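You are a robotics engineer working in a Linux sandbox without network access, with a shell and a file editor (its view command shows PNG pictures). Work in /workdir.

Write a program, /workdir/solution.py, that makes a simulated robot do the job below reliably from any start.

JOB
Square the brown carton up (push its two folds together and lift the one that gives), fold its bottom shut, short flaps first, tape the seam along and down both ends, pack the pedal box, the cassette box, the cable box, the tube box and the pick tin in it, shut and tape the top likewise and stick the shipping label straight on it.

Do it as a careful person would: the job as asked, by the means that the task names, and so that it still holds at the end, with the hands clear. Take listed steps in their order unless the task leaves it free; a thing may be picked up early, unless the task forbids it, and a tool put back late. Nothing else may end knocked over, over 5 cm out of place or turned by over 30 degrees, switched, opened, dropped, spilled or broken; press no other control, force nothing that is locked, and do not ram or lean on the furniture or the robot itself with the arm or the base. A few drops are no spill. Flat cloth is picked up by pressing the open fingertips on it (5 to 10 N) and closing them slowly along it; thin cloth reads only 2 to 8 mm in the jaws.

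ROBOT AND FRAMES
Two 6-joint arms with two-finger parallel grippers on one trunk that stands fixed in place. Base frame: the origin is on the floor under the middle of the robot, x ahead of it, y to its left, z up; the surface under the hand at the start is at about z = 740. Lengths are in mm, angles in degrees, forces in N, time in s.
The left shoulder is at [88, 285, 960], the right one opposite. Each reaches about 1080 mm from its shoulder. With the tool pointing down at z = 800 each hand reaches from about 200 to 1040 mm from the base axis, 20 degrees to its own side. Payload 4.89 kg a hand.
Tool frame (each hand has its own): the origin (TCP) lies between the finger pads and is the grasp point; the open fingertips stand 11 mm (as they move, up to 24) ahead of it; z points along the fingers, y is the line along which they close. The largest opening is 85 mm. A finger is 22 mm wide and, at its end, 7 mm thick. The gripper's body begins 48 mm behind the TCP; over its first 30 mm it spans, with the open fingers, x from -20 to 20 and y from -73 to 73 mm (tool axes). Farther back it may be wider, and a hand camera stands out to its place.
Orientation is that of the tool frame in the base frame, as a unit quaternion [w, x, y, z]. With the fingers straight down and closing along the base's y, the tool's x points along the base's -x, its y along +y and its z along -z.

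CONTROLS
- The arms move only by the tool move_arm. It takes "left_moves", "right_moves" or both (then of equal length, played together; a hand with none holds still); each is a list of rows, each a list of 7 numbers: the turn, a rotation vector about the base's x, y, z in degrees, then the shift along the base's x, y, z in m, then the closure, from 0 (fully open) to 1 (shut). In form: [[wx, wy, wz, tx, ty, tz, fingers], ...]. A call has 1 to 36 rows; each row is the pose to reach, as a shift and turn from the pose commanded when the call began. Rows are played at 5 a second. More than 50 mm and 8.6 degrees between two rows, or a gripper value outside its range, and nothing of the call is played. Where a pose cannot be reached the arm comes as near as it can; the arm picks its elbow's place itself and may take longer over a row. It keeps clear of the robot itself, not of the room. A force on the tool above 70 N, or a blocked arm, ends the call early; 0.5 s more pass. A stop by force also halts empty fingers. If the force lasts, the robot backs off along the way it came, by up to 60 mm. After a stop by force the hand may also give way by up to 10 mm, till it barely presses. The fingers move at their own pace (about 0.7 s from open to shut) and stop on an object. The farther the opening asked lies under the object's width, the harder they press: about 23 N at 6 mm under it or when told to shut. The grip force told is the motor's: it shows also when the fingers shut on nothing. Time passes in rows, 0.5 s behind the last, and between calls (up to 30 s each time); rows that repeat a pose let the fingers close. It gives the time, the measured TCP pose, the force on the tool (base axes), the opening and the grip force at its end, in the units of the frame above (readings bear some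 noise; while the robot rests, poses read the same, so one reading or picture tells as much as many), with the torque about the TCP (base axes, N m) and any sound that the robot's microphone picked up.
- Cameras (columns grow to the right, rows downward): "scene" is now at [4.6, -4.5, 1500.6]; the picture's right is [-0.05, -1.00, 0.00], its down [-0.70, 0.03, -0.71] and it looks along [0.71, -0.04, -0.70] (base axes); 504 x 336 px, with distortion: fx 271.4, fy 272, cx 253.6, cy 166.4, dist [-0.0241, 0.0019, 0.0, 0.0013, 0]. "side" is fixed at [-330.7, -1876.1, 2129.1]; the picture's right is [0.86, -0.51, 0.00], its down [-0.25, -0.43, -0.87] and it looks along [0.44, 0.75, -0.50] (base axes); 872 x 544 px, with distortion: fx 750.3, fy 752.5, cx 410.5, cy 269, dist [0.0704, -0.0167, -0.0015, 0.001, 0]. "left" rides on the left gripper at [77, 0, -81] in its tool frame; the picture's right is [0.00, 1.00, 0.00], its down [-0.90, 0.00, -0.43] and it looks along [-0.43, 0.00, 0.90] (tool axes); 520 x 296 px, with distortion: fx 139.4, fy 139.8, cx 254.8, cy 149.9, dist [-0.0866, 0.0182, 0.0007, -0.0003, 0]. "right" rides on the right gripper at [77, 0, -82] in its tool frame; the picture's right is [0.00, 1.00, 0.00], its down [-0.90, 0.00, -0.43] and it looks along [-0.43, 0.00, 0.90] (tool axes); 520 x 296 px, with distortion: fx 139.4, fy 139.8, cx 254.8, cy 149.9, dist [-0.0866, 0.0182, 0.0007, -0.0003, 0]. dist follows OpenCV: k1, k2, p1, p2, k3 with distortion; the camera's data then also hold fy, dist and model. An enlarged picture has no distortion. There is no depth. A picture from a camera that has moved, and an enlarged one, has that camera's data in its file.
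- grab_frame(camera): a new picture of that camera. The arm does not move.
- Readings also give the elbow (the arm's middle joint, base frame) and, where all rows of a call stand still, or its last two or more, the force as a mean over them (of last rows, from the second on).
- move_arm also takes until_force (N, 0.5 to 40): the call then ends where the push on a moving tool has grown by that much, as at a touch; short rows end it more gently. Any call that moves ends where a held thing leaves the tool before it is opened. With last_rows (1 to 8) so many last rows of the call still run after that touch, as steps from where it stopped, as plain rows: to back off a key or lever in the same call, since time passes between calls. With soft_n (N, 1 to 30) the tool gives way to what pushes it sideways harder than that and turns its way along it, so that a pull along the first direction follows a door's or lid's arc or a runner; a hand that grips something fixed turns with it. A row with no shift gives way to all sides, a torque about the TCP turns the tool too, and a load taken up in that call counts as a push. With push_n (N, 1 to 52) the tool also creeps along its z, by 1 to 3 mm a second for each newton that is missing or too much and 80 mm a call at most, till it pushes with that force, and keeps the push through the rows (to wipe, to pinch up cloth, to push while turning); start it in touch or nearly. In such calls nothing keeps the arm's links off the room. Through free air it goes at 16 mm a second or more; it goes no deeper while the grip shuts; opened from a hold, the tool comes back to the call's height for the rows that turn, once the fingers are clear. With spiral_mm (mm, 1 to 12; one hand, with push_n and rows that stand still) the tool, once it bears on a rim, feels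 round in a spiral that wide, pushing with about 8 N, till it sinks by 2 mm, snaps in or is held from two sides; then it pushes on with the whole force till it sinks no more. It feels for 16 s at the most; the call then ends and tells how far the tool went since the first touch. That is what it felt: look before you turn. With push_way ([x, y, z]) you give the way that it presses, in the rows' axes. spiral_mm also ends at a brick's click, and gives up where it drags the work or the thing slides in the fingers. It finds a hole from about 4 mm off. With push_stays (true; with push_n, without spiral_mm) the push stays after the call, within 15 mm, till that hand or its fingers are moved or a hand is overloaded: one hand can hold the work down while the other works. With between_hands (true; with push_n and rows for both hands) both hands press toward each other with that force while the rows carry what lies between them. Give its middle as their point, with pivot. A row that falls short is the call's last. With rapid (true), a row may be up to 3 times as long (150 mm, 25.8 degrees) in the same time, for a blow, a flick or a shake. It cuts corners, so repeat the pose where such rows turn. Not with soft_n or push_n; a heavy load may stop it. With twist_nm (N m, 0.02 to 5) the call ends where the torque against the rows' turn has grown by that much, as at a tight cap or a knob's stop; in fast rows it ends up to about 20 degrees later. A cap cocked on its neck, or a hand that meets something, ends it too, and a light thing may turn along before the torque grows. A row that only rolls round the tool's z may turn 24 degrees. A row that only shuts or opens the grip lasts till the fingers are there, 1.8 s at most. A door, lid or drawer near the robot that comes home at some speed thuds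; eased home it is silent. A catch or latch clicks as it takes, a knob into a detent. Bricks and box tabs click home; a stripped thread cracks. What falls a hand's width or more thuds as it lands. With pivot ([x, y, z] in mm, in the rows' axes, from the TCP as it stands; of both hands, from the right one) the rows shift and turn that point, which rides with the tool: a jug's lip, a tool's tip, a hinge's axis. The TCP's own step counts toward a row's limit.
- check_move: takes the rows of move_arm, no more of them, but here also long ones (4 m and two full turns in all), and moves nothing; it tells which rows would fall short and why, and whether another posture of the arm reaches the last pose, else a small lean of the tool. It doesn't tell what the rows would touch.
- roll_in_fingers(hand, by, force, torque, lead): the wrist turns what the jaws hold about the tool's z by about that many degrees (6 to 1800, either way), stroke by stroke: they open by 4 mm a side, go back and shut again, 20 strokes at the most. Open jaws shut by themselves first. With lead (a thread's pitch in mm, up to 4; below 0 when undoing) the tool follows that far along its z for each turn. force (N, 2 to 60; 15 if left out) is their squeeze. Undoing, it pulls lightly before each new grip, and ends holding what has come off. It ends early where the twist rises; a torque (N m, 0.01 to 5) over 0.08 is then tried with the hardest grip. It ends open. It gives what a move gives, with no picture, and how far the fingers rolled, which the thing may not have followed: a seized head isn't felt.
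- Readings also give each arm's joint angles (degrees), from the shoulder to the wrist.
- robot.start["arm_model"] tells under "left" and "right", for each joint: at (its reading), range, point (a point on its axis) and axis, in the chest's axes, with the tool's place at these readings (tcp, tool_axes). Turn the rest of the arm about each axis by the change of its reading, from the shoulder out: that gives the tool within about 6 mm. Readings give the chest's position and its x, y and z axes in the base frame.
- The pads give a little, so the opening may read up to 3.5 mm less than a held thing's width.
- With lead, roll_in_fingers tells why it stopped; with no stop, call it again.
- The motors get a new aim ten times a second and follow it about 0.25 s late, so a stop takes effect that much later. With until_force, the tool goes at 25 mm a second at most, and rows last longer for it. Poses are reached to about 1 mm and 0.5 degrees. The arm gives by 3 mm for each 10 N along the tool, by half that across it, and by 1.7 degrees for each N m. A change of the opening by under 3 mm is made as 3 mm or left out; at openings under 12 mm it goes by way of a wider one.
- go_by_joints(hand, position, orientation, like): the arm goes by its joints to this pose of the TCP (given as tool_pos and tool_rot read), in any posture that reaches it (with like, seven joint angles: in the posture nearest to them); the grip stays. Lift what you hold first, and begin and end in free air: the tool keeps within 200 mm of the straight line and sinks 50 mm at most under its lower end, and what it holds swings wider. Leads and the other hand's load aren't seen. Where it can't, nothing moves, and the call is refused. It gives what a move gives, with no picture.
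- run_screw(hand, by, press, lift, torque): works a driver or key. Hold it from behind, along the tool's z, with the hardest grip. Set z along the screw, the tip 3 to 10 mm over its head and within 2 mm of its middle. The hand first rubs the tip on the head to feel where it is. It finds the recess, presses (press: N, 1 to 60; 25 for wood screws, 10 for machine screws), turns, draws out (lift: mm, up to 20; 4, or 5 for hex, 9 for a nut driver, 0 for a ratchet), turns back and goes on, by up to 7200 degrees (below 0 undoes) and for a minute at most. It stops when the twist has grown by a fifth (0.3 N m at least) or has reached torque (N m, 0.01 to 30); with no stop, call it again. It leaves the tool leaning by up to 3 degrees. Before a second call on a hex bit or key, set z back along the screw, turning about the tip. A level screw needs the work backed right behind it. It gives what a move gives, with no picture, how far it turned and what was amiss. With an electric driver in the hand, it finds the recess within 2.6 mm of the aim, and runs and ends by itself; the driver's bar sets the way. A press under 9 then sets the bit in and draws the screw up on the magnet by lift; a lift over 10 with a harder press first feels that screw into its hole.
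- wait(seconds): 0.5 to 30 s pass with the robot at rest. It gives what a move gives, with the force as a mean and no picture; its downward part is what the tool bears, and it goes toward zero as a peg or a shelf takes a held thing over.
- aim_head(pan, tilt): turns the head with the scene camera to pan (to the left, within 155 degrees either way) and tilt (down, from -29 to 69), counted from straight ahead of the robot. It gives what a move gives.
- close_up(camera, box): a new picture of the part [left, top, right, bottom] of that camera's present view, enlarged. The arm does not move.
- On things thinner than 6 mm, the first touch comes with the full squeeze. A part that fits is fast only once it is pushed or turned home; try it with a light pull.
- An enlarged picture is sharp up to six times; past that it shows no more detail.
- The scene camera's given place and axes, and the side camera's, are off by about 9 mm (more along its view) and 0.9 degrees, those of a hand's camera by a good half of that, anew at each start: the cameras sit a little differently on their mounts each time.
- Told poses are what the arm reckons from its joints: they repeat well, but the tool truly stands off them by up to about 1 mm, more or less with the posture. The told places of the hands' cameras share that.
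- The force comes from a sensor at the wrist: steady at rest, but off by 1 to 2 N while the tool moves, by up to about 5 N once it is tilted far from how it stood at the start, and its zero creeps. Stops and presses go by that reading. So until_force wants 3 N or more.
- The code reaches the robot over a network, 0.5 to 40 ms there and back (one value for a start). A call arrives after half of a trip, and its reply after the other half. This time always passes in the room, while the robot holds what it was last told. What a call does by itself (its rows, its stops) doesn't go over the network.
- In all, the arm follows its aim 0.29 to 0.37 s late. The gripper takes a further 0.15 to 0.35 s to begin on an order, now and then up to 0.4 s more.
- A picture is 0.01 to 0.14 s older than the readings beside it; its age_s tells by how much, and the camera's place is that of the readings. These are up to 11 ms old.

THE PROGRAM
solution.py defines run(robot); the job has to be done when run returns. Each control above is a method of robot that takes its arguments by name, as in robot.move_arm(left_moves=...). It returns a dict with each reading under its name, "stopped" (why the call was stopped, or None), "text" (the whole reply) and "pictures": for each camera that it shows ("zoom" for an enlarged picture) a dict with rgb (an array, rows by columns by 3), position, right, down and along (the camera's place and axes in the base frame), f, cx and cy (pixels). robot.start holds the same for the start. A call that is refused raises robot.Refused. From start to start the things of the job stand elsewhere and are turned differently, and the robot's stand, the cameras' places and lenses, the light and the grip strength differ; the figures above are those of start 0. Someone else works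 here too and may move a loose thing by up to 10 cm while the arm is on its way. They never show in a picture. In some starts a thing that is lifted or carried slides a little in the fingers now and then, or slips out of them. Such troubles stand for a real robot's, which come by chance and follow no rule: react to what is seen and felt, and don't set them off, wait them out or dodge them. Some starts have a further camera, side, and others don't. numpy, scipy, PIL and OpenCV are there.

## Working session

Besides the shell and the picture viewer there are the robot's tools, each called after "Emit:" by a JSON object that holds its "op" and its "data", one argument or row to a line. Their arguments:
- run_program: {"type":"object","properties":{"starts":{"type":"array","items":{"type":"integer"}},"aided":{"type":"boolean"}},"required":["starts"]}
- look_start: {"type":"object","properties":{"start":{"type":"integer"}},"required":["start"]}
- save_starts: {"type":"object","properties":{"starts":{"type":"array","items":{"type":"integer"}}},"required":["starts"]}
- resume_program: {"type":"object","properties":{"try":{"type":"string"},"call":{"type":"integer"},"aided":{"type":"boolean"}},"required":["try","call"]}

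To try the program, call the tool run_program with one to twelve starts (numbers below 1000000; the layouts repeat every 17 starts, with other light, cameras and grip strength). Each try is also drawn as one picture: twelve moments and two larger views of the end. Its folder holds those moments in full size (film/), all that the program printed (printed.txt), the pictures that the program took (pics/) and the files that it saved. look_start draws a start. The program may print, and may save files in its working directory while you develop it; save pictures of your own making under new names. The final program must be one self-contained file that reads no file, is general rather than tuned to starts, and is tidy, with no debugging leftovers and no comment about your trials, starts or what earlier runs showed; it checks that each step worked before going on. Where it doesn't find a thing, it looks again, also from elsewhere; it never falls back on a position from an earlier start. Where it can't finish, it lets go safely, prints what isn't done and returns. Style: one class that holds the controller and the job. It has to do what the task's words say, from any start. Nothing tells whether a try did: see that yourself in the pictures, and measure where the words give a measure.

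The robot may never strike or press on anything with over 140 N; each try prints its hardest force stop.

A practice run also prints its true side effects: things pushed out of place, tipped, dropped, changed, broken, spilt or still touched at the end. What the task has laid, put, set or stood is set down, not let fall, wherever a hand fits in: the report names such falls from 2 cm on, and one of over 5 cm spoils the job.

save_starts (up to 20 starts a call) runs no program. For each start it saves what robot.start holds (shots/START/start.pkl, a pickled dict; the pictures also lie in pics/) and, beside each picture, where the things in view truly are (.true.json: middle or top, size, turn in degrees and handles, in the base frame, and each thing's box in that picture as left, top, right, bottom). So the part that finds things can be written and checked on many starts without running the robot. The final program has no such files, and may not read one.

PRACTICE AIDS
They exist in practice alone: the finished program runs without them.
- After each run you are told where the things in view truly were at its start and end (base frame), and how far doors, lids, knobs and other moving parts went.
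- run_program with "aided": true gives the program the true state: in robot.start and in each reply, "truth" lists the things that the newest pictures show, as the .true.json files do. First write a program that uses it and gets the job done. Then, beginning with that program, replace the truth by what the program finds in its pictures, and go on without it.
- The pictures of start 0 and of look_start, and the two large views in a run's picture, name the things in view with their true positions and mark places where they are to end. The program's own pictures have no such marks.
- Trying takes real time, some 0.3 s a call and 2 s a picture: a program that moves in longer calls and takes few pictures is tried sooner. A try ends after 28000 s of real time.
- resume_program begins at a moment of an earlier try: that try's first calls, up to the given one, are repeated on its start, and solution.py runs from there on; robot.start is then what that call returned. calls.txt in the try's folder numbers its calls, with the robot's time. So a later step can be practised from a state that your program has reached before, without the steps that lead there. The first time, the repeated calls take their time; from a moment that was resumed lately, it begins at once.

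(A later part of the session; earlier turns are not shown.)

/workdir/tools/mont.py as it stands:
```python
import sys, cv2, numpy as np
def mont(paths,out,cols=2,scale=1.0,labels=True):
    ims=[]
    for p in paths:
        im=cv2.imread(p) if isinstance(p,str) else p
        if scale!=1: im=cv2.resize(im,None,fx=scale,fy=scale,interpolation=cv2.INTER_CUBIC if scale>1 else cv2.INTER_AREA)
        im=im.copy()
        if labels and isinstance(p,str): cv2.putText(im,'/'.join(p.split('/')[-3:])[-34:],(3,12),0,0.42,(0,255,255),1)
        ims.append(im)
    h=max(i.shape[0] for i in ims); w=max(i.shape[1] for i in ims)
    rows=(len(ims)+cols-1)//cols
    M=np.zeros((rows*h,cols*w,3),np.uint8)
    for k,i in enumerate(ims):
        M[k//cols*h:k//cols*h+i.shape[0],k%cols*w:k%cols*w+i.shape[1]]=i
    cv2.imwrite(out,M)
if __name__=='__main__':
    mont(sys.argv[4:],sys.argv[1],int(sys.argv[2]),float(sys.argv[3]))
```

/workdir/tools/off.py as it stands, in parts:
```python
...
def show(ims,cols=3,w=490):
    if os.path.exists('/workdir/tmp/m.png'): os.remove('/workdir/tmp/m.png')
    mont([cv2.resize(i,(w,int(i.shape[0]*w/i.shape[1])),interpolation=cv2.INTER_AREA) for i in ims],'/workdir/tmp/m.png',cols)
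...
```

```bash
cd /workdir && sed -n 860,1330p solution.py
```

```text
        errors = dict(zip(errors, solution.x.reshape(3, 6)))
    close = np.linalg.norm(solution.fun[:-18].reshape(-1, 2), axis=1) < 0.8
    agreeing = [match[0] for match, good in zip(matches, close) if good]
    return errors if agreeing.count(LEFT) >= 5 and agreeing.count(RIGHT) >= 3 else None


def room_around(view, mask, discs):
    """A function that gives how far points on the table are from a mask and from some discs."""
    spacing, points = 5.0, MIDDLE + grid(400, 500, 5.0)
    taken = sample(view, morph(mask, cv2.MORPH_OPEN, 3).astype(np.float32), points) > 0.5
    for middle, radius in discs:
        taken |= np.linalg.norm((points - middle)[..., :2], axis=-1) < radius
    room = spacing * (distance_transform_edt(~taken) - distance_transform_edt(taken))
    return lambda spots: map_coordinates(room, (np.atleast_2d(spots) - points[0, 0]).T[:2] / spacing,
                                         order=1, mode="nearest")


def front_edge(view):
    """Where the bright table top ends toward the robot."""
    points = vec(560, 0, 0) + grid(190, 250, 2.0)
    profile = np.median(sample(view, view.rgb.mean(2), points), 1)
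    steps = np.correlate(profile, np.repeat((-1, 1), 10), "valid")
    return points[np.argmax(steps) + 10, 0, 0]


def cramped(room, needed):
    return np.mean(np.maximum(needed - room, 0) ** 2)


def sliding_route(start, goal, crowding):
    """Places, at most 10 degrees apart, by which the flat carton gets to the goal with most room."""
    routes, shortest = [], wrap(goal.yaw - start.yaw)
    for turn in (shortest, shortest - 360 * np.sign(shortest)):
        count = int(max(abs(turn) / 10, distance(start, goal) / 40)) + 1
        route, total = [start], 0.0
        for index in range(1, count):
            yaw = start.yaw + turn * index / count
            straight = route[-1].p + (goal.p - route[-1].p) / (count + 1 - index)

            def cost(state):
                middle = vec(*state, 0)
                return crowding(Place(middle, yaw)) + np.sum(((middle - straight) / 12) ** 2)

            state, score = climb(lambda trial: -cost(trial), straight[:2], (16, 16), 2)
            route.append(Place(vec(*state, 0), yaw))
            total += 10 - score
        routes.append((total, route[1:] + [Place(goal.p, start.yaw + turn)]))
    return min(routes, key=lambda option: option[0])[1]


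class CartonPacker:
    """The controller of both arms, and the job. Whatever goes wrong is raised as a RuntimeError."""

    def __init__(self, robot):
        self.robot, self.state, self.heard = robot, robot.start, ""
        self.table = 740.0
        self.aim = {hand: self.pose(hand) for hand in SIDE}
        self.loads, self.hold, self.fallen = {}, None, set()
        self.lenses, self.gains = {}, {}
        self.mounts = {camera: np.zeros(6) for camera in (SCENE, LEFT, RIGHT)}
        self.boxes = {}  # the items as seen from above, in the carton's frame
        self.places, self.work_spot, self.turning_spot = {}, None, None
        self.gun_home, self.first_hub, self.tape_cut = None, None, False
        self.level, self.height = 0.0, 0.0  # of the standing carton: its walls' middle and their top
        self.sights = {item.name: Sight(lambda view, _, item=item: spot_item(without_tools(view, self.places), item),
                                        300, 0.72, LEFT, 450) for item in ITEMS}
        self.sights.update({
            LABEL: Sight(lambda view, _: spot_block(view, "white", LABEL_SIZE, LABEL_LEVEL), 340, 0.75, RIGHT, -450),
            GUN: Sight(lambda view, _: spot_gun(view, self.places.get(GUN)), 560, 0.6, RIGHT, -300),
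            FLAT: Sight(spot_flat_carton, 620, 0.4, RIGHT, 0),
            CARTON: Sight(self.spot_carton, 560, 0.5, RIGHT, 0)})

    # -------------------------------------------------------------------------------------- motion

    def call(self, control, **arguments):
        try:
            reply = getattr(self.robot, control)(**arguments)
        except self.robot.Refused as refusal:
            raise RuntimeError(f"{control} was refused: {refusal}") from refusal
        if "left_tool_pos" in reply:
            self.state = reply
        self.heard += " ".join(row for row in reply["text"].splitlines() if "heard" in row)
        return reply

    def pose(self, hand):
        w, x, y, z = self.state[hand + "_tool_rot"]
        return Pose(vec(*self.state[hand + "_tool_pos"]) - Z * self.table,
                    Rotation.from_quat([x, y, z, w]).as_matrix(), self.state[hand + "_grip_width"])

    def force(self, hand):
        return vec(*self.state[hand + "_wrist_force"])

    def settle(self, *hands):
        """Count the next moves from where the hands are."""
        for hand in hands:
            self.aim[hand] = self.pose(hand)._replace(opening=self.aim[hand].opening)

    def rows(self, hand, poses):
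        p, R, _ = self.aim[hand]
        return [[*rotvec(pose.R @ R.T).tolist(), *((pose.p - p) / 1000).tolist(),
                 float(np.clip(1 - pose.opening / OPEN, 0, 1))] for pose in poses]

    def move(self, left=(), right=(), frame=None, step=45.0, turn=8.0, **guard):
        """Take the hands through their way points, pair by pair. False if a guarded move met something."""
        ways = {hand: [placed(frame, pose) for pose in way] for hand, way in ((LEFT, left), (RIGHT, right)) if way}
        paths = {hand: [self.aim[hand]] for hand in ways}
        for index in range(max(map(len, ways.values()))):
            legs = {hand: (paths[hand][-1], completed(way[min(index, len(way) - 1)], paths[hand][-1]))
                    for hand, way in ways.items()}
            count = int(np.ceil(max(max(distance(*leg) / step, angle_between(*leg) / turn, 1)
                                    for leg in legs.values()) - 1e-6))
            for hand, leg in legs.items():
                paths[hand] += [between(*leg, (row + 1) / count) for row in range(count)]
        for first in range(1, max(map(len, paths.values())), 36):
            stopped = self.send({hand: path[first:first + 36] for hand, path in paths.items()}, guard)
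            self.check_loads(stopped or "")
            if stopped and "left the tool" in stopped:
                # Fingers that only rested on something have come off it.
                row = first + int(re.search(r"row (\d+)", stopped)[1]) - 1
                return self.move(**{hand: path[row:] for hand, path in paths.items()}, step=step, turn=turn, **guard)
            if stopped and guard:
                return False
            if stopped:
                raise RuntimeError(stopped)
        return True

    def send(self, paths, guard):
        """One call of move_arm; gives why it was stopped, if it was."""
        rows = {hand + "_moves": self.rows(hand, path) for hand, path in paths.items()}
        stopped = self.call("move_arm", **rows, **guard)["stopped"]
        self.aim.update({hand: path[-1] for hand, path in paths.items()})
        if stopped:
            # A stop also relaxes a resting hand that presses on something.
            resting = {hand: self.aim[hand] for hand in SIDE.keys() - paths}
            self.settle(LEFT, RIGHT)
            for hand, aim in resting.items():
                if distance(self.aim[hand], aim) > 3:
                    self.call("move_arm", **{hand + "_moves": self.rows(hand, [aim])})
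                    self.aim[hand] = aim
        if any(distance(self.pose(hand), self.aim[hand]) > 15 or angle_between(self.pose(hand), self.aim[hand]) > 6
               for hand in paths):
            self.settle(*paths)
            raise RuntimeError("a pose is out of reach")
        return stopped

    def check_loads(self, stopped):
        for hand in list(self.loads):
            told = "left the tool" in stopped and f"{hand} hand" in stopped
            if told or self.pose(hand).opening < self.aim[hand].opening + 2:
                self.fallen.add(self.loads[hand].name)
                raise RuntimeError(f"the {self.loads.pop(hand).name} slipped out of the fingers")

    def in_reach(self, hand, way):
        return "every row is in reach" in self.call("check_move", **{hand + "_moves": self.rows(hand, way)})["text"]

    def go(self, hand, *way, **options):
        return self.move(**{hand: way}, **options)

    def off(self, hand, shift):
        """The hand's present aim, shifted."""
        return shifted(self.aim[hand], shift)

    def grip(self, opening, *hands):
        self.move(**{hand: [Pose(opening=opening)] * 4 for hand in hands})

    def let_go(self, hand, opening):
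        self.loads.pop(hand, None)
        self.grip(opening, hand)

    def bear(self, hand, direction, force, unloaded, stiffness, travel):
        """Shift the hand along a direction until it pushes with about that force; gives the shift."""
        shift = 0.0
        for _ in range(4):
            missing = force - (unloaded - self.force(hand)) @ direction
            change = np.clip(shift + missing / stiffness, -travel, travel) - shift
            if abs(missing) < 0.15 * force or abs(change) < 0.3:
                break
            self.go(hand, self.off(hand, direction * change), Pose())
            shift += change
        return shift

    def park(self, *hands):
        """Up, as far as the arms reach, and out of the scene camera's way."""
        with suppress(RuntimeError):
            self.move(**{hand: [self.off(hand, Z * np.clip(TRAVEL - 40 - self.aim[hand].p[2], 0, 80))]
                         for hand in hands})
        ways = {}
        for hand in hands:
            (p, R, _), roll = self.aim[hand], self.state[hand + "_joint angles"][-1]
            unwinding = [Pose(R=R @ rot(Z, -roll / 2))] if abs(roll) > 130 else []
            ways[hand] = [Pose(reachable(hand, p, max(p[2], TRAVEL - 40), R)), *unwinding,
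                          Pose(vec(600, 560 * SIDE[hand], TRAVEL + 30), down()), Pose()]
        self.move(**ways)
        self.settle(*hands)

    def put_back(self, hand):
        """Set what the hand carries down where it was taken from."""
        rest, up = self.loads[hand].rest, self.off(hand, Z * np.clip(TRAVEL + 100 - self.aim[hand].p[2], 0, 130))
        self.go(hand, up, Pose(reachable(hand, rest.p, max(up.p[2], TRAVEL + 30))), Pose(rest.p + Z * 160, rest.R))
        self.lower_load(hand)

    def lower_load(self, hand):
        rest = self.loads[hand].rest
        if self.go(hand, Pose(rest.p + Z * 40), step=20, until_force=12):
            self.go(hand, Pose(rest.p - Z * 15), step=5, until_force=4)
        self.let_go(hand, rest.opening)
        self.go(hand, self.off(hand, Z * 100))

    def withdraw(self, hand):
        with suppress(RuntimeError):
            if hand in self.loads:
                self.put_back(hand)
        with suppress(RuntimeError):
            self.park(hand)

    def release(self, *hands):
        """Set down whatever these hands hold, and take them clear."""
        if self.hold:
            apart, self.hold = rot(Z, self.hold.yaw) @ Y, None
            self.move(**{hand: [self.off(hand, -Z * 35)] for hand in SIDE}, step=8, until_force=6)
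            self.move(**{hand: [self.off(hand, apart * 30 * SIDE[hand])] for hand in SIDE}, step=6)
        for hand in sorted(hands, key=lambda hand: -self.aim[hand].p[2]):
            if hand not in self.loads:
                self.grip(min(OPEN, self.pose(hand).opening + 16), hand)
            self.withdraw(hand)
            if hand in self.loads:
                self.withdraw(hand)

    def attempt(self, step, *arguments, tries=3, hands=(LEFT, RIGHT)):
        """Do a step; if it fails, take the hands clear and do it again."""
        for _ in range(tries - 1):
            try:
                return step(*arguments)
            except RuntimeError as trouble:
                print(f"Trying again: {trouble}.")
                self.release(*hands)
        return step(*arguments)

    # ------------------------------------------------------------------------------------- looking

    def view_of(self, picture):
        return View(picture["rgb"].astype(np.float32), vec(*picture["position"]) - Z * self.table,
                    np.column_stack([picture[axis] for axis in ("right", "down", "along")]),
                    picture["f"], vec(picture["cx"], picture["cy"]))

    def look(self, camera, point, span):
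        """A close-up about so wide around a point, in balanced colours."""
        if camera != SCENE or camera not in self.lenses:
            self.lenses[camera] = self.view_of(self.call("grab_frame", camera=camera)["pictures"][camera])
        whole = remounted(self.lenses[camera], self.mounts[camera])
        size = vec(*whole.rgb.shape[1::-1])
        half = size / 2 * min(1.0, whole.f * span / max(1.0, (point - whole.origin) @ whole.axes[:, 2]) / size[0])
        middle = np.clip(project(whole, point), half, size - half)
        box = [round(edge) for edge in (*(middle - half), *(middle + half))]
        view = self.view_of(self.call("close_up", camera=camera, box=box)["pictures"]["zoom"])
        wood = view.rgb[coloured(view.rgb, "wood")]
        if camera not in self.gains and len(wood) > 5000:
            self.gains[camera] = (WOOD / np.median(wood, 0)).astype(np.float32)
        return remounted(view._replace(rgb=view.rgb * self.gains.get(camera, 1)), self.mounts[camera])

    def glance(self, name, camera=SCENE, point=None, width=0):
        """One look for a thing, by default where it was last; its place or None."""
        spot, span, least_fit, _, _ = self.sights[name]
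        point = self.places[name].p if point is None else point
        found = spot(self.look(camera, point, max(width, span)), point)
        if found and width > span:
            found = spot(self.look(camera, found.place.p, span), found.place.p)
        return found.place if found and found.fit > least_fit else None

    def find(self, name):
        """Look for a thing where it was last, then all over the table, then with a hand's camera."""
        _, _, _, hand, first = self.sights[name]
        last = [self.places[name].p] if name in self.places else []
        points = last + search_areas(first)
        looks = [(SCENE, point, 0) for point in last] + [(SCENE, point, 700) for point in points]
        for camera, point, width in looks + [(hand, point, 700) for point in points[:4]]:
            if camera == hand:
                self.park(hand)
                self.go(hand, Pose(reachable(hand, point, TRAVEL + 30), opening=OPEN), Pose())
            place = self.glance(name, camera, point, width)
            if place:
                self.places[name] = place
                return place
        raise RuntimeError(f"the {name} is nowhere to be seen")

    def recheck(self, name):
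        """A look past the hands; gives the thing's known place, unless it is seen to have moved."""
        seen = self.glance(name)
        if seen and not same_place(seen, self.places[name]):
            self.places[name] = seen
        return self.places[name]

    def approach(self, name, hover, *hands):
        """Bring hands near a thing that has just been found, anew if it is moved meanwhile; gives its place."""
        for _ in range(4):
            place = self.places[name]
            hover(place)
            seen = self.glance(name)
            if seen and same_place(seen, place):
                return place
            self.park(*hands)
            if same_place(self.find(name), place):
                hover(self.places[name])
                return self.places[name]
        raise RuntimeError(f"the {name} does not stay in its place")

    def spot_carton(self, view, point):
        """The erected carton, as high as it stands now."""
        near = Place(vec(*point[:2], self.height / 2), self.places[CARTON].yaw)
        size = (2 * HALF_WIDTH, 2 * HALF_LENGTH, self.height)
        found = spot_box(view, near, size, 24, 6)
        if found.fit < 0.75:
            elsewhere = spot_box(view, near, size, 114, 30)
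            found = elsewhere if elsewhere.fit > found.fit + 0.1 else found
        return found._replace(place=Place(vec(*found.place.p[:2], 0), found.place.yaw))

    def survey(self):
        """Get the cameras and the table's height right."""
        self.park(LEFT, RIGHT)
        self.call("aim_head", pan=0, tilt=46)
        self.look(SCENE, MIDDLE, 900)
        self.find(GUN)
        self.calibrate()
        if abs(self.feel_table()) > 3:
            self.calibrate()

    def feel_table(self):
        """Correct the table's height by a light touch beside the flat carton; gives the correction."""
        carton, (room, _, edge) = self.find(FLAT), self.map_table()
        spots = at(carton, outline(FLAT_HALF_WIDTH + 40, FLAT_HALF_LENGTH + 40, 10))
        stretch = np.min([np.linalg.norm(spots - shoulder, axis=1) for shoulder in SHOULDER.values()], 0)
        spots = spots[(spots[:, 0] > edge + 30) & (stretch < 860)]
        spot = spots[np.argmax(np.minimum(room(spots), 90) - np.linalg.norm(spots - MIDDLE, axis=1) / 3)]
        hand = LEFT if spot[1] > 0 else RIGHT
        self.go(hand, tips_at(reachable(hand, spot, 200), down()), tips_at(spot + Z * 60, down()), Pose())
        unloaded = self.force(hand)
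        if self.go(hand, tips_at(spot - Z * 40, down()), step=10, until_force=4):
            raise RuntimeError("the table was not felt")
        self.bear(hand, -Z, 5, unloaded, 1.5, 8)
        correction = self.pose(hand).p[2] - tip_reach(SHUT)
        self.park(hand)
        self.table += correction
        self.settle(LEFT, RIGHT)
        self.lenses.clear()
        return correction

    def map_table(self):
        """How far points are from all things but the carton, and from the tall ones; the table's front edge."""
        gun, label = self.find(GUN), self.find(LABEL)
        discs = [(at(gun, (x, 0, 0)), 14) for x in range(-55, 80, 15)]
        discs += [(at(gun, GUN_HUB), 55), (at(gun, GUN_ROLLER), 20), (label.p, 85)]
        view = self.look(SCENE, MIDDLE, 1100)
        tall = np.any([coloured(view.rgb, colour) for colour in COLOURS], 0)
        return (room_around(view, tall | coloured(view.rgb, "white"), discs), room_around(view, tall, discs),
                front_edge(view))

    def landmarks(self):
        """Printed level patches for each hand's camera, as the scene camera sees them."""
        label = self.find(LABEL)
        return {LEFT: [(shifted(self.find(item.name), Z * item.size[2] / 2), vec(*item.size[:2]) / 2 - 3)
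                       for item in ITEMS],
                RIGHT: [(Place(at(label, (x, 0, 0)), label.yaw), vec(30, 40)) for x in (-35, 35)]}

    def calibrate(self):
        """Find how the cameras sit on their mounts, by comparing their views of the same print."""
        self.mounts = {camera: np.zeros(6) for camera in self.mounts}
        marks, spans = self.landmarks(), {LEFT: 400, RIGHT: 300}
        middles = {hand: np.mean([patch.p for patch, _ in marks[hand]], 0) for hand in SIDE}
        anchors = {hand: self.look(SCENE, middles[hand], spans[hand]) for hand in SIDE}
        views = {hand: [] for hand in SIDE}
        for yaw, height, aside in ((-90, 220, 60), (0, 170, 0), (90, 120, -30)):
            self.move(**{hand: [Pose(reachable(hand, middle - down(yaw) @ vec(50, aside, 0), middle[2] + height),
                                     down(yaw), OPEN), Pose()] for hand, middle in middles.items()})
            for hand in SIDE:
                views[hand].append(self.look(hand, middles[hand], spans[hand] * (height + 100) / 280))
        self.park(LEFT, RIGHT)
        again = self.landmarks()
        if any(distance(old[0], new[0]) > 6 for hand in SIDE for old, new in zip(marks[hand], again[hand])):
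            raise RuntimeError("something was moved while the cameras were compared")
        mounts = mount_errors(marks, anchors, views)
        if not mounts:
            raise RuntimeError("the cameras do not agree")
        self.mounts = mounts

    # --------------------------------------------------------------------------- squaring it up

    def plan_squaring(self):
        """Where to square the carton up, and two functions of a place: its room to spare, and how crowded it is."""
        room, tall_room, edge = self.map_table()
        rim = outline(FLAT_HALF_WIDTH, FLAT_HALF_LENGTH, 20)

        def spare(place):
            return min(room(at(place, rim)).min(), room(at(place, ENDS * BESIDE_FOLD)).min() - 19)

        def cost(state):
            place = Place(vec(*state[:2], 0), state[2])
            folds, walls = at(place, ENDS * FLAT_HALF_LENGTH), at(place, ENDS * HALF_LENGTH - X * 30)
            return (2 * cramped(spare(place), 14) + cramped(tall_room(folds), 75) + cramped(tall_room(walls), 90)
                    + 5 * cramped(folds[:, 0], edge + 70) + 5 * cramped(state[0], edge + 95)
                    + np.sum(((state - vec(705, 0, 0)) / vec(7, 9, 2)) ** 2))

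        def crowding(place):
            return 20 * cramped(room(at(place, rim)), 12) + cramped(place.p[0], edge + 100)

        x, y, yaw = min(product(range(660, 781, 10), range(-100, 101, 5), range(-20, 21, 5)), key=cost)
        return Place(vec(x, y, 0), yaw), spare, crowding

    def plan_standing(self):
        """Choose where the erected carton is turned over, and where it is worked on."""
        room, tall_room, edge = self.map_table()

        def cost(middle, hands, needed, give):
            return (cramped(room(middle), 155) + cramped(tall_room(middle + hands), needed)
                    + cramped(middle[0], edge + 100) + np.sum(((middle - (705, -15, 0)) / (4, give, 1)) ** 2))

        walls = np.vstack([ENDS @ rot(Z, yaw).T * HALF_LENGTH for yaw in (0, 25, WORK_YAW)])
        spots = [vec(x, y, 0) for x, y in product(range(670, 716, 5), range(-50, 71, 5))]
        self.turning_spot = min(spots, key=lambda spot: cost(spot, outline(65, 160, 30), 45, 12))
        self.work_spot = Place(min((spot for spot in spots if spot[1] <= 10),
                                   key=lambda spot: cost(spot, walls, 80, 3)), WORK_YAW)

    def slide_flat_carton(self, goal, spare, crowding):
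        """Slide and turn the flat carton under two fingertips, stroke by stroke."""
        def on_top(place, hand, height):
            point = at(Place(place.p, place.yaw - skew), (0, 105 * SIDE[hand], height))
            return touching(point, -Z, rot(X, -15 * SIDE[hand]) @ down())

        for _ in range(8):
            start = self.find(FLAT)
            has_room = spare(start) > min(3, spare(goal) - 6)
            if has_room and distance(start, goal) < 13 and abs(wrap(start.yaw - goal.yaw)) < 5:
                return
            stroke = sliding_route(start, goal, crowding)[:8]
            skew = (stroke[-1].yaw + start.yaw) / 2
            self.move(**{hand: [Pose(reachable(hand, on_top(start, hand, 0).p, 220), opening=SHUT),
                                on_top(start, hand, 45), Pose()] for hand in SIDE})
            if same_place(self.recheck(FLAT), start):
                unloaded = {hand: self.force(hand) for hand in SIDE}
                self.move(**{hand: [on_top(start, hand, 10), Pose()] for hand in SIDE}, step=12)
                heights = {hand: 10 - self.bear(hand, -Z, 7, unloaded[hand], 2.5, 6) for hand in SIDE}
                self.move(**{hand: [on_top(place, hand, heights[hand]) for place in stroke] for hand in SIDE}, step=15)
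                self.places[FLAT] = stroke[-1]
            self.park(LEFT, RIGHT)
        raise RuntimeError("the flat carton does not slide into place")

    def push_folds(self, flat, firmness):
        """Push the folds together until the right one rises, and follow it up."""
        if not self.move([on_fold(LEFT, BESIDE_FOLD, 7)], [on_fold(RIGHT, BESIDE_FOLD, 7)], flat, 20, until_force=7):
            raise RuntimeError("the fingers do not get down beside the folds")
        self.move([on_fold(LEFT, y, 4) for y in (BESIDE_FOLD, FLAT_HALF_LENGTH - 2)],
                  [on_fold(RIGHT, y, 7) for y in (BESIDE_FOLD, FLAT_HALF_LENGTH - 2)], flat, step=4)
        left, right = [], []
        for angle, squeeze in ((8, 4 + firmness), (16, 8 + firmness), (26, 4), (35, 2), (45, 1.5), (55, 1), (65, 0),
                               (75, 0), (90, 0)):
            y, lean = FLAT_HALF_LENGTH - 74 * (1 - cos(angle)) - squeeze, np.interp(angle, (45, 85), (15, 40))
            left.append(on_fold(LEFT, y, 4 + 14 * (sin(lean) - sin(15)), lean))
            right.append(on_fold(RIGHT, y, 2 + 148 * sin(angle), np.interp(angle, (35, 90), (15, 60))))
        if not self.move(left, right, flat, step=10, until_force=32):
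            raise RuntimeError("the folds do not give")

    def take_by_end_walls(self, flat):
        """Change to a hold on both end walls without letting the carton fold up again."""
        self.hold = Hold(*flat.p[:2], flat.yaw, LYING, LOW_PITCH, 115)
        outward = rot(Z, flat.yaw) @ Y
        self.go(LEFT, self.off(LEFT, outward * 15 + Z * 40), step=20)
        near, *nearer = (on_end_wall(LEFT, LYING, LOW_PITCH, gap) for gap in (136, 124, 115))
        self.go(LEFT, shifted(near, Z * 10)._replace(opening=SHUT), *nearer, frame=flat, step=20)
        middle, high = vec(0, -116, LYING), Z * 60
        first, upright = on_fold(RIGHT, 0, 0, 60), on_end_wall(RIGHT, LYING, 0, 0)
        corner = rot(Y, LOW_PITCH) @ X * 42
        way = [touching(middle + high, Y, between(first, upright, share).R) for share in np.linspace(0, 1, 13)]
```

```bash
cd /workdir && sed -n 1828,2026p solution.py
```

```text
        self.attempt(self.lay_strip, tries=8, hands=[RIGHT])
        self.attempt(self.tidy_gun)

    # ------------------------------------------------------------------------------------ packing

    def look_down(self, point):
        """Views of a point of the carton's frame from three sides, in that frame."""
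        carton, views = self.places[CARTON], []
        for x, y, yaw in ((35, -45, 0), (35, 75, 0), (45, -40, -90)):
            eye = reachable(LEFT, at(carton, point + vec(x, y, 0)), 220)
            self.go(LEFT, Pose(eye, down(carton.yaw + yaw), OPEN), Pose())
            view = self.look(LEFT, at(carton, (*point[:2], 30)), 520)
            views.append(seen_from(carton, without_tools(view, self.places)))
        return views

    def inspect(self, point, items=ITEMS):
        """Note how the items lie that show around a point of the carton's frame."""
        views = self.look_down(point)
        for item in items:
            known = self.boxes.get(item.name)
            box = known and box_nearby(views, known) or spot_in_space(views, item)
            if box:
                self.boxes[item.name] = box

    def on_tray(self, item, grasp):
        """The hand's pose with an item at its place on the tray."""
        (x, y, _), yaw = self.places[item.name]
        return placed(Place(vec(x, y, TRAY_FLOOR), wrap(yaw, 180)), grasp.grip)

    def lift_item(self, item, grasp, pose):
        """Take an item from just above it, and lift it higher than the flaps."""
        if not self.go(LEFT, pose, step=10, until_force=8):
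            raise RuntimeError(f"the fingers do not get round the {item.name}")
        self.grip(grasp.size[1] - 8, LEFT)
        if abs(self.pose(LEFT).opening - grasp.size[1]) > 5:
            raise RuntimeError(f"the {item.name} is not in the fingers")
        self.loads[LEFT] = Load(item.name, self.on_tray(item, grasp))
        self.go(LEFT, self.off(LEFT, Z * 10), self.off(LEFT, Z * 35), self.off(LEFT, Z * 125),
                Pose(reachable(LEFT, pose.p, OVER_FLAPS + grasp.grip.p[2], pose.R)))
        return grasp

    def pick(self, item):
        """Take an item that stands on the tray."""
        grasp = grasp_on(item.size, item.depth, 16)

        def hover(place):
            pose = self.on_tray(item, grasp)
            self.go(LEFT, pose._replace(p=reachable(LEFT, place.p, 220)), shifted(pose, Z * (item.depth + 60)), Pose())

        self.find(item.name)
        self.approach(item.name, hover, LEFT)
        self.go(LEFT, self.off(LEFT, -Z * 45))
        return self.lift_item(item, grasp, self.on_tray(item, grasp))

    def locate(self, item):
        """Look for a fallen item, in the carton first; gives how it lies, in the carton's frame."""
        carton, last = self.places[CARTON], self.places[item.name].p
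        view = without_tools(self.look(SCENE, MIDDLE, 1300), self.places)
        glimpses = [middle_of(view, patch, 30) for patch in blobs(coloured(view.rgb, item.colour), 3)]
        glimpses.sort(key=lambda point: np.linalg.norm(point - (carton.p + last) / 2))
        self.boxes.pop(item.name, None)
        for point in (carton.p, *glimpses, last, *at(carton, outline(170, 200, 200)[::2])):
            self.inspect((point - carton.p) @ rot(Z, carton.yaw))
            if item.name in self.boxes:
                if not is_inside(self.boxes[item.name].p):
                    self.inspect(self.boxes[item.name].p)
                return self.boxes[item.name]
        raise RuntimeError(f"the {item.name} is nowhere to be seen")

    def retrieve(self, item):
        """Take an item from wherever it has fallen; None if it lies well in the carton, out of the fingers' reach."""
        carton, box = self.places[CARTON], self.locate(item)
        others = [other for other in self.boxes.values() if other is not box]
        room, grasp, pose = best_grasp(box, others, 2 - carton.yaw)
        if room < -1 and is_packed(box):
            self.park(LEFT)
            return None
        del self.boxes[item.name]
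        pose = placed(carton, pose)
        self.go(LEFT, pose._replace(p=reachable(LEFT, raised(pose, 230).p, 230, pose.R)),
                raised(pose, max(140, pose.p[2] + 45)))
        return self.lift_item(item, grasp, pose)

    def stow(self, item, grasp):
        """Lower the held item into the carton until it stands on something, let go and see how it lies."""
        packed = [box for box in self.boxes.values() if is_inside(box.p)]
        room, box, goal = best_slot(grasp, packed)
        if room < -4:
            raise RuntimeError(f"there is no room for the hand with the {item.name}")
        free = max([corners(box)[:, 2].min() + 35, *(corners(other)[:, 2].max() + 20 for other in packed)])
        entry, inside, low = (raised(goal, height + grasp.grip.p[2]) for height in (OVER_FLAPS, max(130, free), free))
        entry, carton = entry._replace(R=grasp.grip.R), self.recheck(CARTON)
        self.go(LEFT, entry, entry, inside, low, frame=carton)
        if self.go(LEFT, raised(goal, goal.p[2] + 25), frame=carton, step=10, until_force=8):
            self.go(LEFT, Pose(goal.p - Z * 12), frame=carton, step=8, until_force=4)
        if self.pose(LEFT).p[2] > goal.p[2] + 28:
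            self.go(LEFT, inside, entry, frame=carton)
            raise RuntimeError(f"the {item.name} does not go down into the carton")
        self.let_go(LEFT, goal.opening)
        self.boxes[item.name] = box
        self.go(LEFT, raised(goal, goal.p[2] + 40), frame=carton, step=10)
        self.go(LEFT, inside, entry, frame=carton)
        self.inspect(np.zeros(3), [item])
        self.park(LEFT)
        if not is_packed(self.boxes[item.name]):
            raise RuntimeError(f"the {item.name} does not lie well in the carton")

    def pack_item(self, item, ways_to_take):
        self.centre_carton()
        grasp = next(ways_to_take)(item)
        if grasp:
            self.stow(item, grasp)

    def pack(self):
        self.attempt(self.splay_near_flap)
        for item in ITEMS:
            self.attempt(self.pack_item, item, iter([self.pick] + 6 * [self.retrieve]), tries=7)

    # ---------------------------------------------------------------------------------- the label

    def take_label(self):
        """Pinch the label where it stands out over the feeder's edge, and lift it off."""
        def pinch(back=0.0, up=0.0):
            return tips_at(vec(-66 - back, 0, 7 + up), pinching(0, 25))._replace(opening=36)

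        def hover(place):
            self.go(RIGHT, Pose(reachable(RIGHT, at(place, (-140, 0, 0)), 295), down(place.yaw - 90), 36),
                    placed(place, pinch(55, 80)), Pose())

        self.centre_carton()
        self.find(LABEL)
        place = self.approach(LABEL, hover, RIGHT)
        if not self.go(RIGHT, pinch(40), pinch(), frame=place, step=10, until_force=6):
            raise RuntimeError("the fingers do not get round the label's end")
        self.grip(SHUT, RIGHT)
        self.go(RIGHT, self.off(RIGHT, rot(Z, place.yaw) @ vec(-17, 0, 170)), step=8)
        self.go(RIGHT, Pose(vec(650, -400, TRAVEL), pinching(50, 45)), Pose(vec(700, -200, TRAVEL), pinching(100, 45)),
                step=25, turn=5)
        if self.glance(LABEL):
            raise RuntimeError("the label is still on its feeder")

    def stick_label(self):
        """Let the label's far end touch, lay the rest down over it, let go and dab it on."""
        self.attempt(self.take_label)
        carton, top, R = self.recheck(CARTON), self.height + 2, pinching(90, 45)

        def laying(y, height, opening=SHUT):
            return tips_at(vec(-36, y, top + height), R)._replace(opening=opening)

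        def dabbing(y, height):
            return tips_at(vec(-36, y, top + height), rot(X, -15) @ down(-90))

        self.go(RIGHT, laying(25, 160), frame=carton, step=25, turn=5)
        self.go(RIGHT, laying(25, 123), *(laying(80 - 136 * cos(angle), 136 * sin(angle)) for angle in (50, 35, 20, 5)),
                frame=carton, step=8)
        self.go(LEFT, dabbing(50, 100), dabbing(50, 15), frame=carton)
        unloaded = self.force(LEFT)
        self.go(LEFT, dabbing(50, -2), frame=carton, step=5)
        depth = -2 - self.bear(LEFT, -Z, 8, unloaded, 2.0, 6)
        self.go(RIGHT, *[laying(-56, 14, 12)] * 4, laying(-90, 18, 12), frame=carton, step=5)
        self.go(RIGHT, self.off(RIGHT, vec(-25, -50, 70)), Pose(vec(700, -300, TRAVEL), pinching(100, 45)))
        self.park(RIGHT)
        for y in (68, 25, 0, -25, -48, -68):
            self.go(LEFT, self.off(LEFT, Z * 14), placed(carton, dabbing(y, 12)))
            self.go(LEFT, dabbing(y, depth), Pose(), frame=carton, step=6)
        self.park(LEFT)
        carton = self.find(CARTON)
        found = spot_block(self.look(SCENE, carton.p + Z * top, 420), "white", LABEL_SIZE, self.height)
        if not found or found.fit < 0.8 or abs(wrap(found.place.yaw - carton.yaw - 90, 180)) > 5:
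            raise RuntimeError("the label does not lie flat and straight on the carton")

    # ------------------------------------------------------------------------------------ the job

    def steps(self):
        return [("look the table over", lambda: self.attempt(self.survey)),
                ("square the carton up", self.square_up),
                ("fold the bottom shut", lambda: self.attempt(self.shut, 0)),
                ("tape the bottom", self.tape),
                ("turn the carton upright", self.turn_upright),
                ("pack the five things", self.pack),
                ("fold the top shut", lambda: self.attempt(self.shut, 40)),
                ("tape the top", self.tape),
                ("stick the label on", self.stick_label)]

    def work(self):
        steps = self.steps()
        for index, (_, step) in enumerate(steps):
            try:
                step()
            except Exception as trouble:
                print(f"Giving up: {trouble}. Not done: {'; '.join(name for name, _ in steps[index:])}.")
                with suppress(RuntimeError):
                    self.release(LEFT, RIGHT)
                return
        print("The carton is packed, taped and labelled.")


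def run(robot):
    CartonPacker(robot).work()
```

View /workdir/runs/108_start110/film.png

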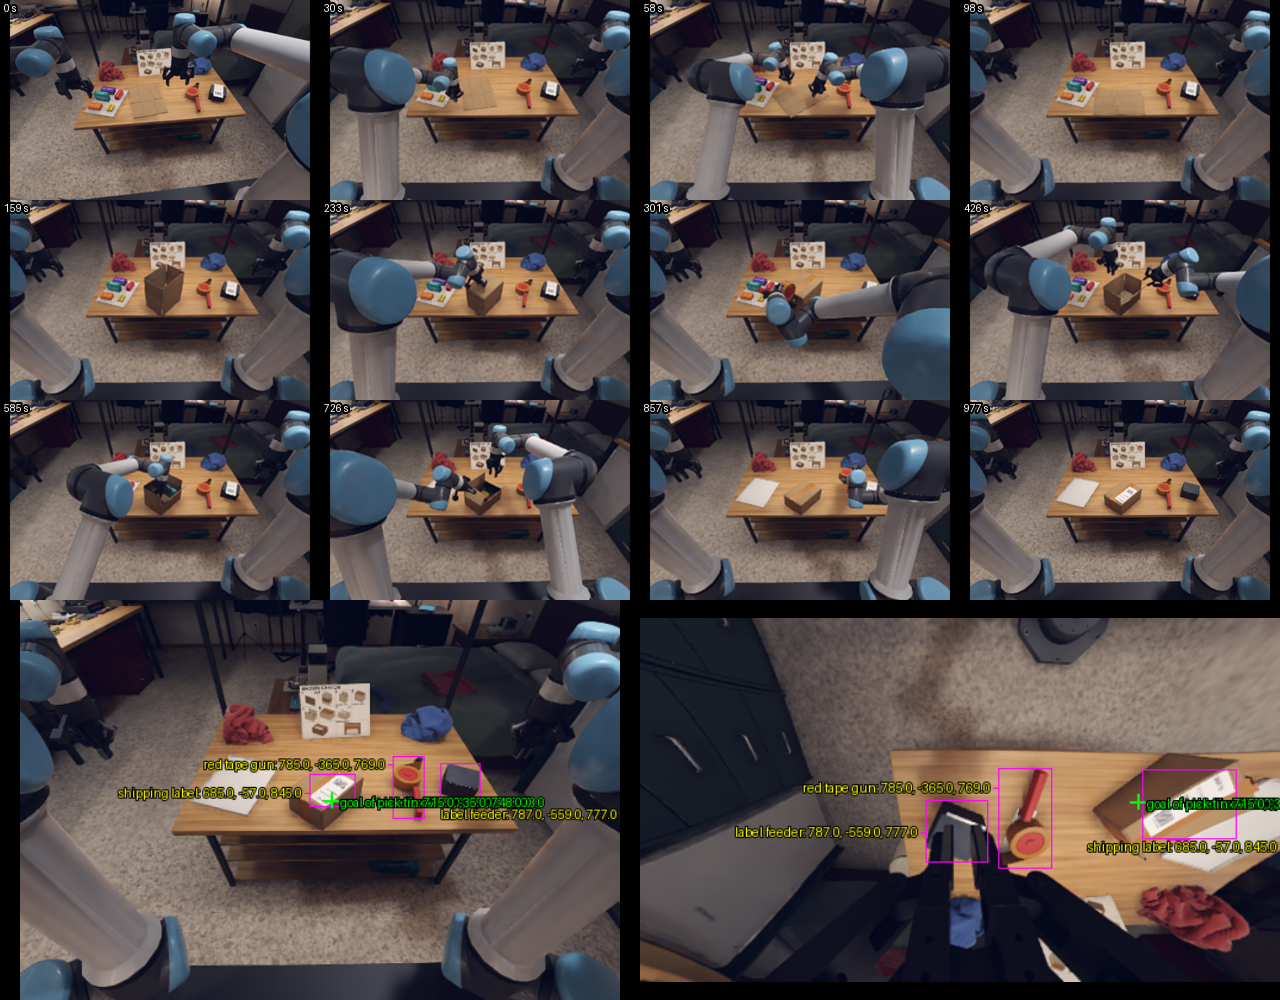

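```bash
cd /workdir && cat tools/off.py | head -50; for s in 103 106 110; do echo == $s; ls runs/108_start$s/pics/*.png | sed 's/.*\///; s/.png//' | awk -F_ '$1>=330 && $1<=520' | tr '\n' ' '; echo; done
```

```text
import sys,json,pickle,glob,os; sys.path[:0]=['/workdir','/workdir/tools']
from packer import *
import packer
from mont import mont
np.set_printoptions(precision=1,suppress=True,linewidth=200)
def rundir(r): return glob.glob(f'/workdir/runs/{r}*')[0]
def state(r,k=0): return pickle.load(open(f'{rundir(r)}/state{k}.pkl','rb'))
def load(r,n,cam=SCENE,st=None):
    st=st or state(r); f=glob.glob(f'{rundir(r)}/pics/{int(n):03d}_*.png')[0]; j=json.load(open(f[:-4]+'.json'))
    rgb=cv2.imread(f)[...,::-1].astype(np.float32)*st['gains'].get(cam,1)
    v=View(rgb.astype(np.float32),vec(*j['position'])-Z*st['table'],np.column_stack([j[a] for a in('right','down','along')]),j['f'],vec(j['cx'],j['cy']))
    return remounted(v,st['mounts'][cam])
def bgr(v): return np.ascontiguousarray(v.rgb.clip(0,255).astype(np.uint8)[...,::-1])
def dots(im,v,pts,c=(0,255,0)):
    for p in project(v,np.reshape(pts,(-1,3))): cv2.circle(im,(int(p[0]*8),int(p[1]*8)),6,c,-1,cv2.LINE_AA,3)
    return im
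def show(ims,cols=3,w=490):
    if os.path.exists('/workdir/tmp/m.png'): os.remove('/workdir/tmp/m.png')
    mont([cv2.resize(i,(w,int(i.shape[0]*w/i.shape[1])),interpolation=cv2.INTER_AREA) for i in ims],'/workdir/tmp/m.png',cols)
def picmap(r):
    """call number -> picture number"""
    d=rundir(r); fs=[int(os.path.basename(f)[:3]) for f in sorted(glob.glob(d+'/pics/*.png'))]; fs=[f for f in fs if f]
    cs=[int(l.split()[0]) for l in open(d+'/calls.txt') if 'close_up' in l or 'grab_frame' in l]
    return dict(zip(cs[::-1],fs[::-1]))
def pic(r,call,cam=SCENE,st=None): return load(r,picmap(r)[call],cam,st)
def logged(r,word): return [int(l[1:l.index(']')]) for l in open(rundir(r)+('/notes.txt' if os.path.exists(rundir(r)+'/notes.txt') else '/printed.txt')) if l.startswith('[') and word in l]
== 103
330_zoom 338_left 339_zoom 341_left 342_zoom 345_left 346_zoom 349_zoom 350_zoom 352_zoom 357_zoom 366_left 367_zoom 369_left 370_zoom 372_left 373_zoom 376_zoom 377_zoom 379_zoom 385_zoom 393_left 394_zoom 396_left 397_zoom 399_left 400_zoom 403_zoom 404_zoom 406_zoom 417_zoom 418_zoom 420_left 421_zoom 423_left 424_zoom 426_left 427_zoom 429_left 430_zoom 432_left 433_zoom 436_left 437_zoom 439_left 440_zoom 442_left 443_zoom 445_left 446_zoom 451_zoom 460_left 461_zoom 463_left 464_zoom 466_left 467_zoom 470_zoom 472_zoom 476_zoom 480_zoom 491_zoom 492_zoom 494_zoom 502_zoom 504_zoom 508_right 509_zoom 511_right 512_zoom 
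== 106
335_left 336_zoom 338_left 339_zoom 341_left 342_zoom 345_zoom 346_zoom 348_zoom 354_zoom 362_left 363_zoom 365_left 366_zoom 368_left 369_zoom 372_zoom 373_zoom 376_zoom 386_zoom 387_zoom 389_left 390_zoom 392_left 393_zoom 395_left 396_zoom 398_left 399_zoom 402_left 403_zoom 405_left 406_zoom 408_left 409_zoom 411_left 412_zoom 414_left 415_zoom 420_zoom 429_left 430_zoom 432_left 433_zoom 435_left 436_zoom 439_zoom 440_zoom 442_zoom 447_zoom 456_left 457_zoom 459_left 460_zoom 462_left 463_zoom 466_zoom 468_zoom 472_zoom 477_zoom 487_zoom 488_zoom 491_zoom 498_zoom 500_zoom 504_right 505_zoom 507_right 508_zoom 
== 110
333_zoom 341_left 342_zoom 344_left 345_zoom 347_left 348_zoom 352_zoom 353_zoom 355_zoom 366_zoom 367_zoom 369_left 370_zoom 373_left 374_zoom 376_left 377_zoom 379_left 380_zoom 382_left 383_zoom 385_left 386_zoom 388_left 389_zoom 391_left 392_zoom 394_left 395_zoom 397_left 399_zoom 401_left 402_zoom 404_left 405_zoom 410_zoom 419_left 420_zoom 422_left 423_zoom 425_left 426_zoom 429_zoom 430_zoom 432_zoom 437_zoom 446_left 447_zoom 449_left 450_zoom 452_left 453_zoom 456_zoom 457_zoom 459_zoom 470_zoom 471_zoom 473_left 474_zoom 476_left 477_zoom 479_left 480_zoom 482_left 483_zoom 485_left 486_zoom 488_left 489_zoom 491_left 492_zoom 494_left 495_zoom 497_left 498_zoom 504_zoom 512_left 513_zoom 515_left 516_zoom 518_left 519_zoom 
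```

```bash
cd /workdir && python3 - <<'E'
import sys; sys.path.insert(0,'tools')
from off import *
ims=[]
for r,ns in (('103',(404,406,417,430,443)),('106',(373,376,386,399,412)),('110',(353,355,366,386,402)),('110',(457,459,470,483,495))):
    for n in ns:
        f=glob.glob(f'runs/108_start{r}/pics/{n:03d}_*.png')[0]; im=cv2.imread(f); im=cv2.resize(im,(504,320))
        cv2.putText(im,f'{r}:{n}',(4,24),0,.8,(255,255,0),2); ims.append(im)
show(ims,5,299)
E
for s in 103; do sed -n 345,395p runs/108_start$s/calls.txt | tr '\n' ';'; done
```

```text
345 537.6 s move_arm;346 539.1 s move_arm;347 540.5 s move_arm;348 541.8 s move_arm;349 541.8 s grab_frame;350 541.8 s close_up;351 543.3 s move_arm;352 543.3 s grab_frame;353 543.3 s close_up;354 546.6 s move_arm;355 546.6 s grab_frame;356 546.6 s close_up;357 547.6 s move_arm;358 551.5 s move_arm;359 551.5 s close_up;360 551.5 s close_up;361 554.5 s move_arm;362 554.5 s close_up;363 555.5 s move_arm;364 557.3 s move_arm;365 559.4 s move_arm;366 561.2 s move_arm;367 562.1 s move_arm;368 563.4 s move_arm;369 565.2 s move_arm;370 566.3 s move_arm;371 569.1 s move_arm;372 569.1 s close_up;373 569.2 s close_up;374 572.9 s move_arm;375 572.9 s grab_frame;376 572.9 s close_up;377 574.4 s move_arm;378 574.4 s grab_frame;379 574.4 s close_up;380 577.7 s move_arm;381 577.7 s grab_frame;382 577.7 s close_up;383 583.6 s move_arm;384 583.6 s grab_frame;385 583.6 s close_up;386 585.1 s move_arm;387 585.1 s grab_frame;388 585.1 s close_up;389 588.4 s move_arm;390 588.4 s grab_frame;391 588.4 s close_up;392 593.0 s move_arm;393 593.0 s grab_frame;394 593.0 s close_up;395 594.5 s move_arm;
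```

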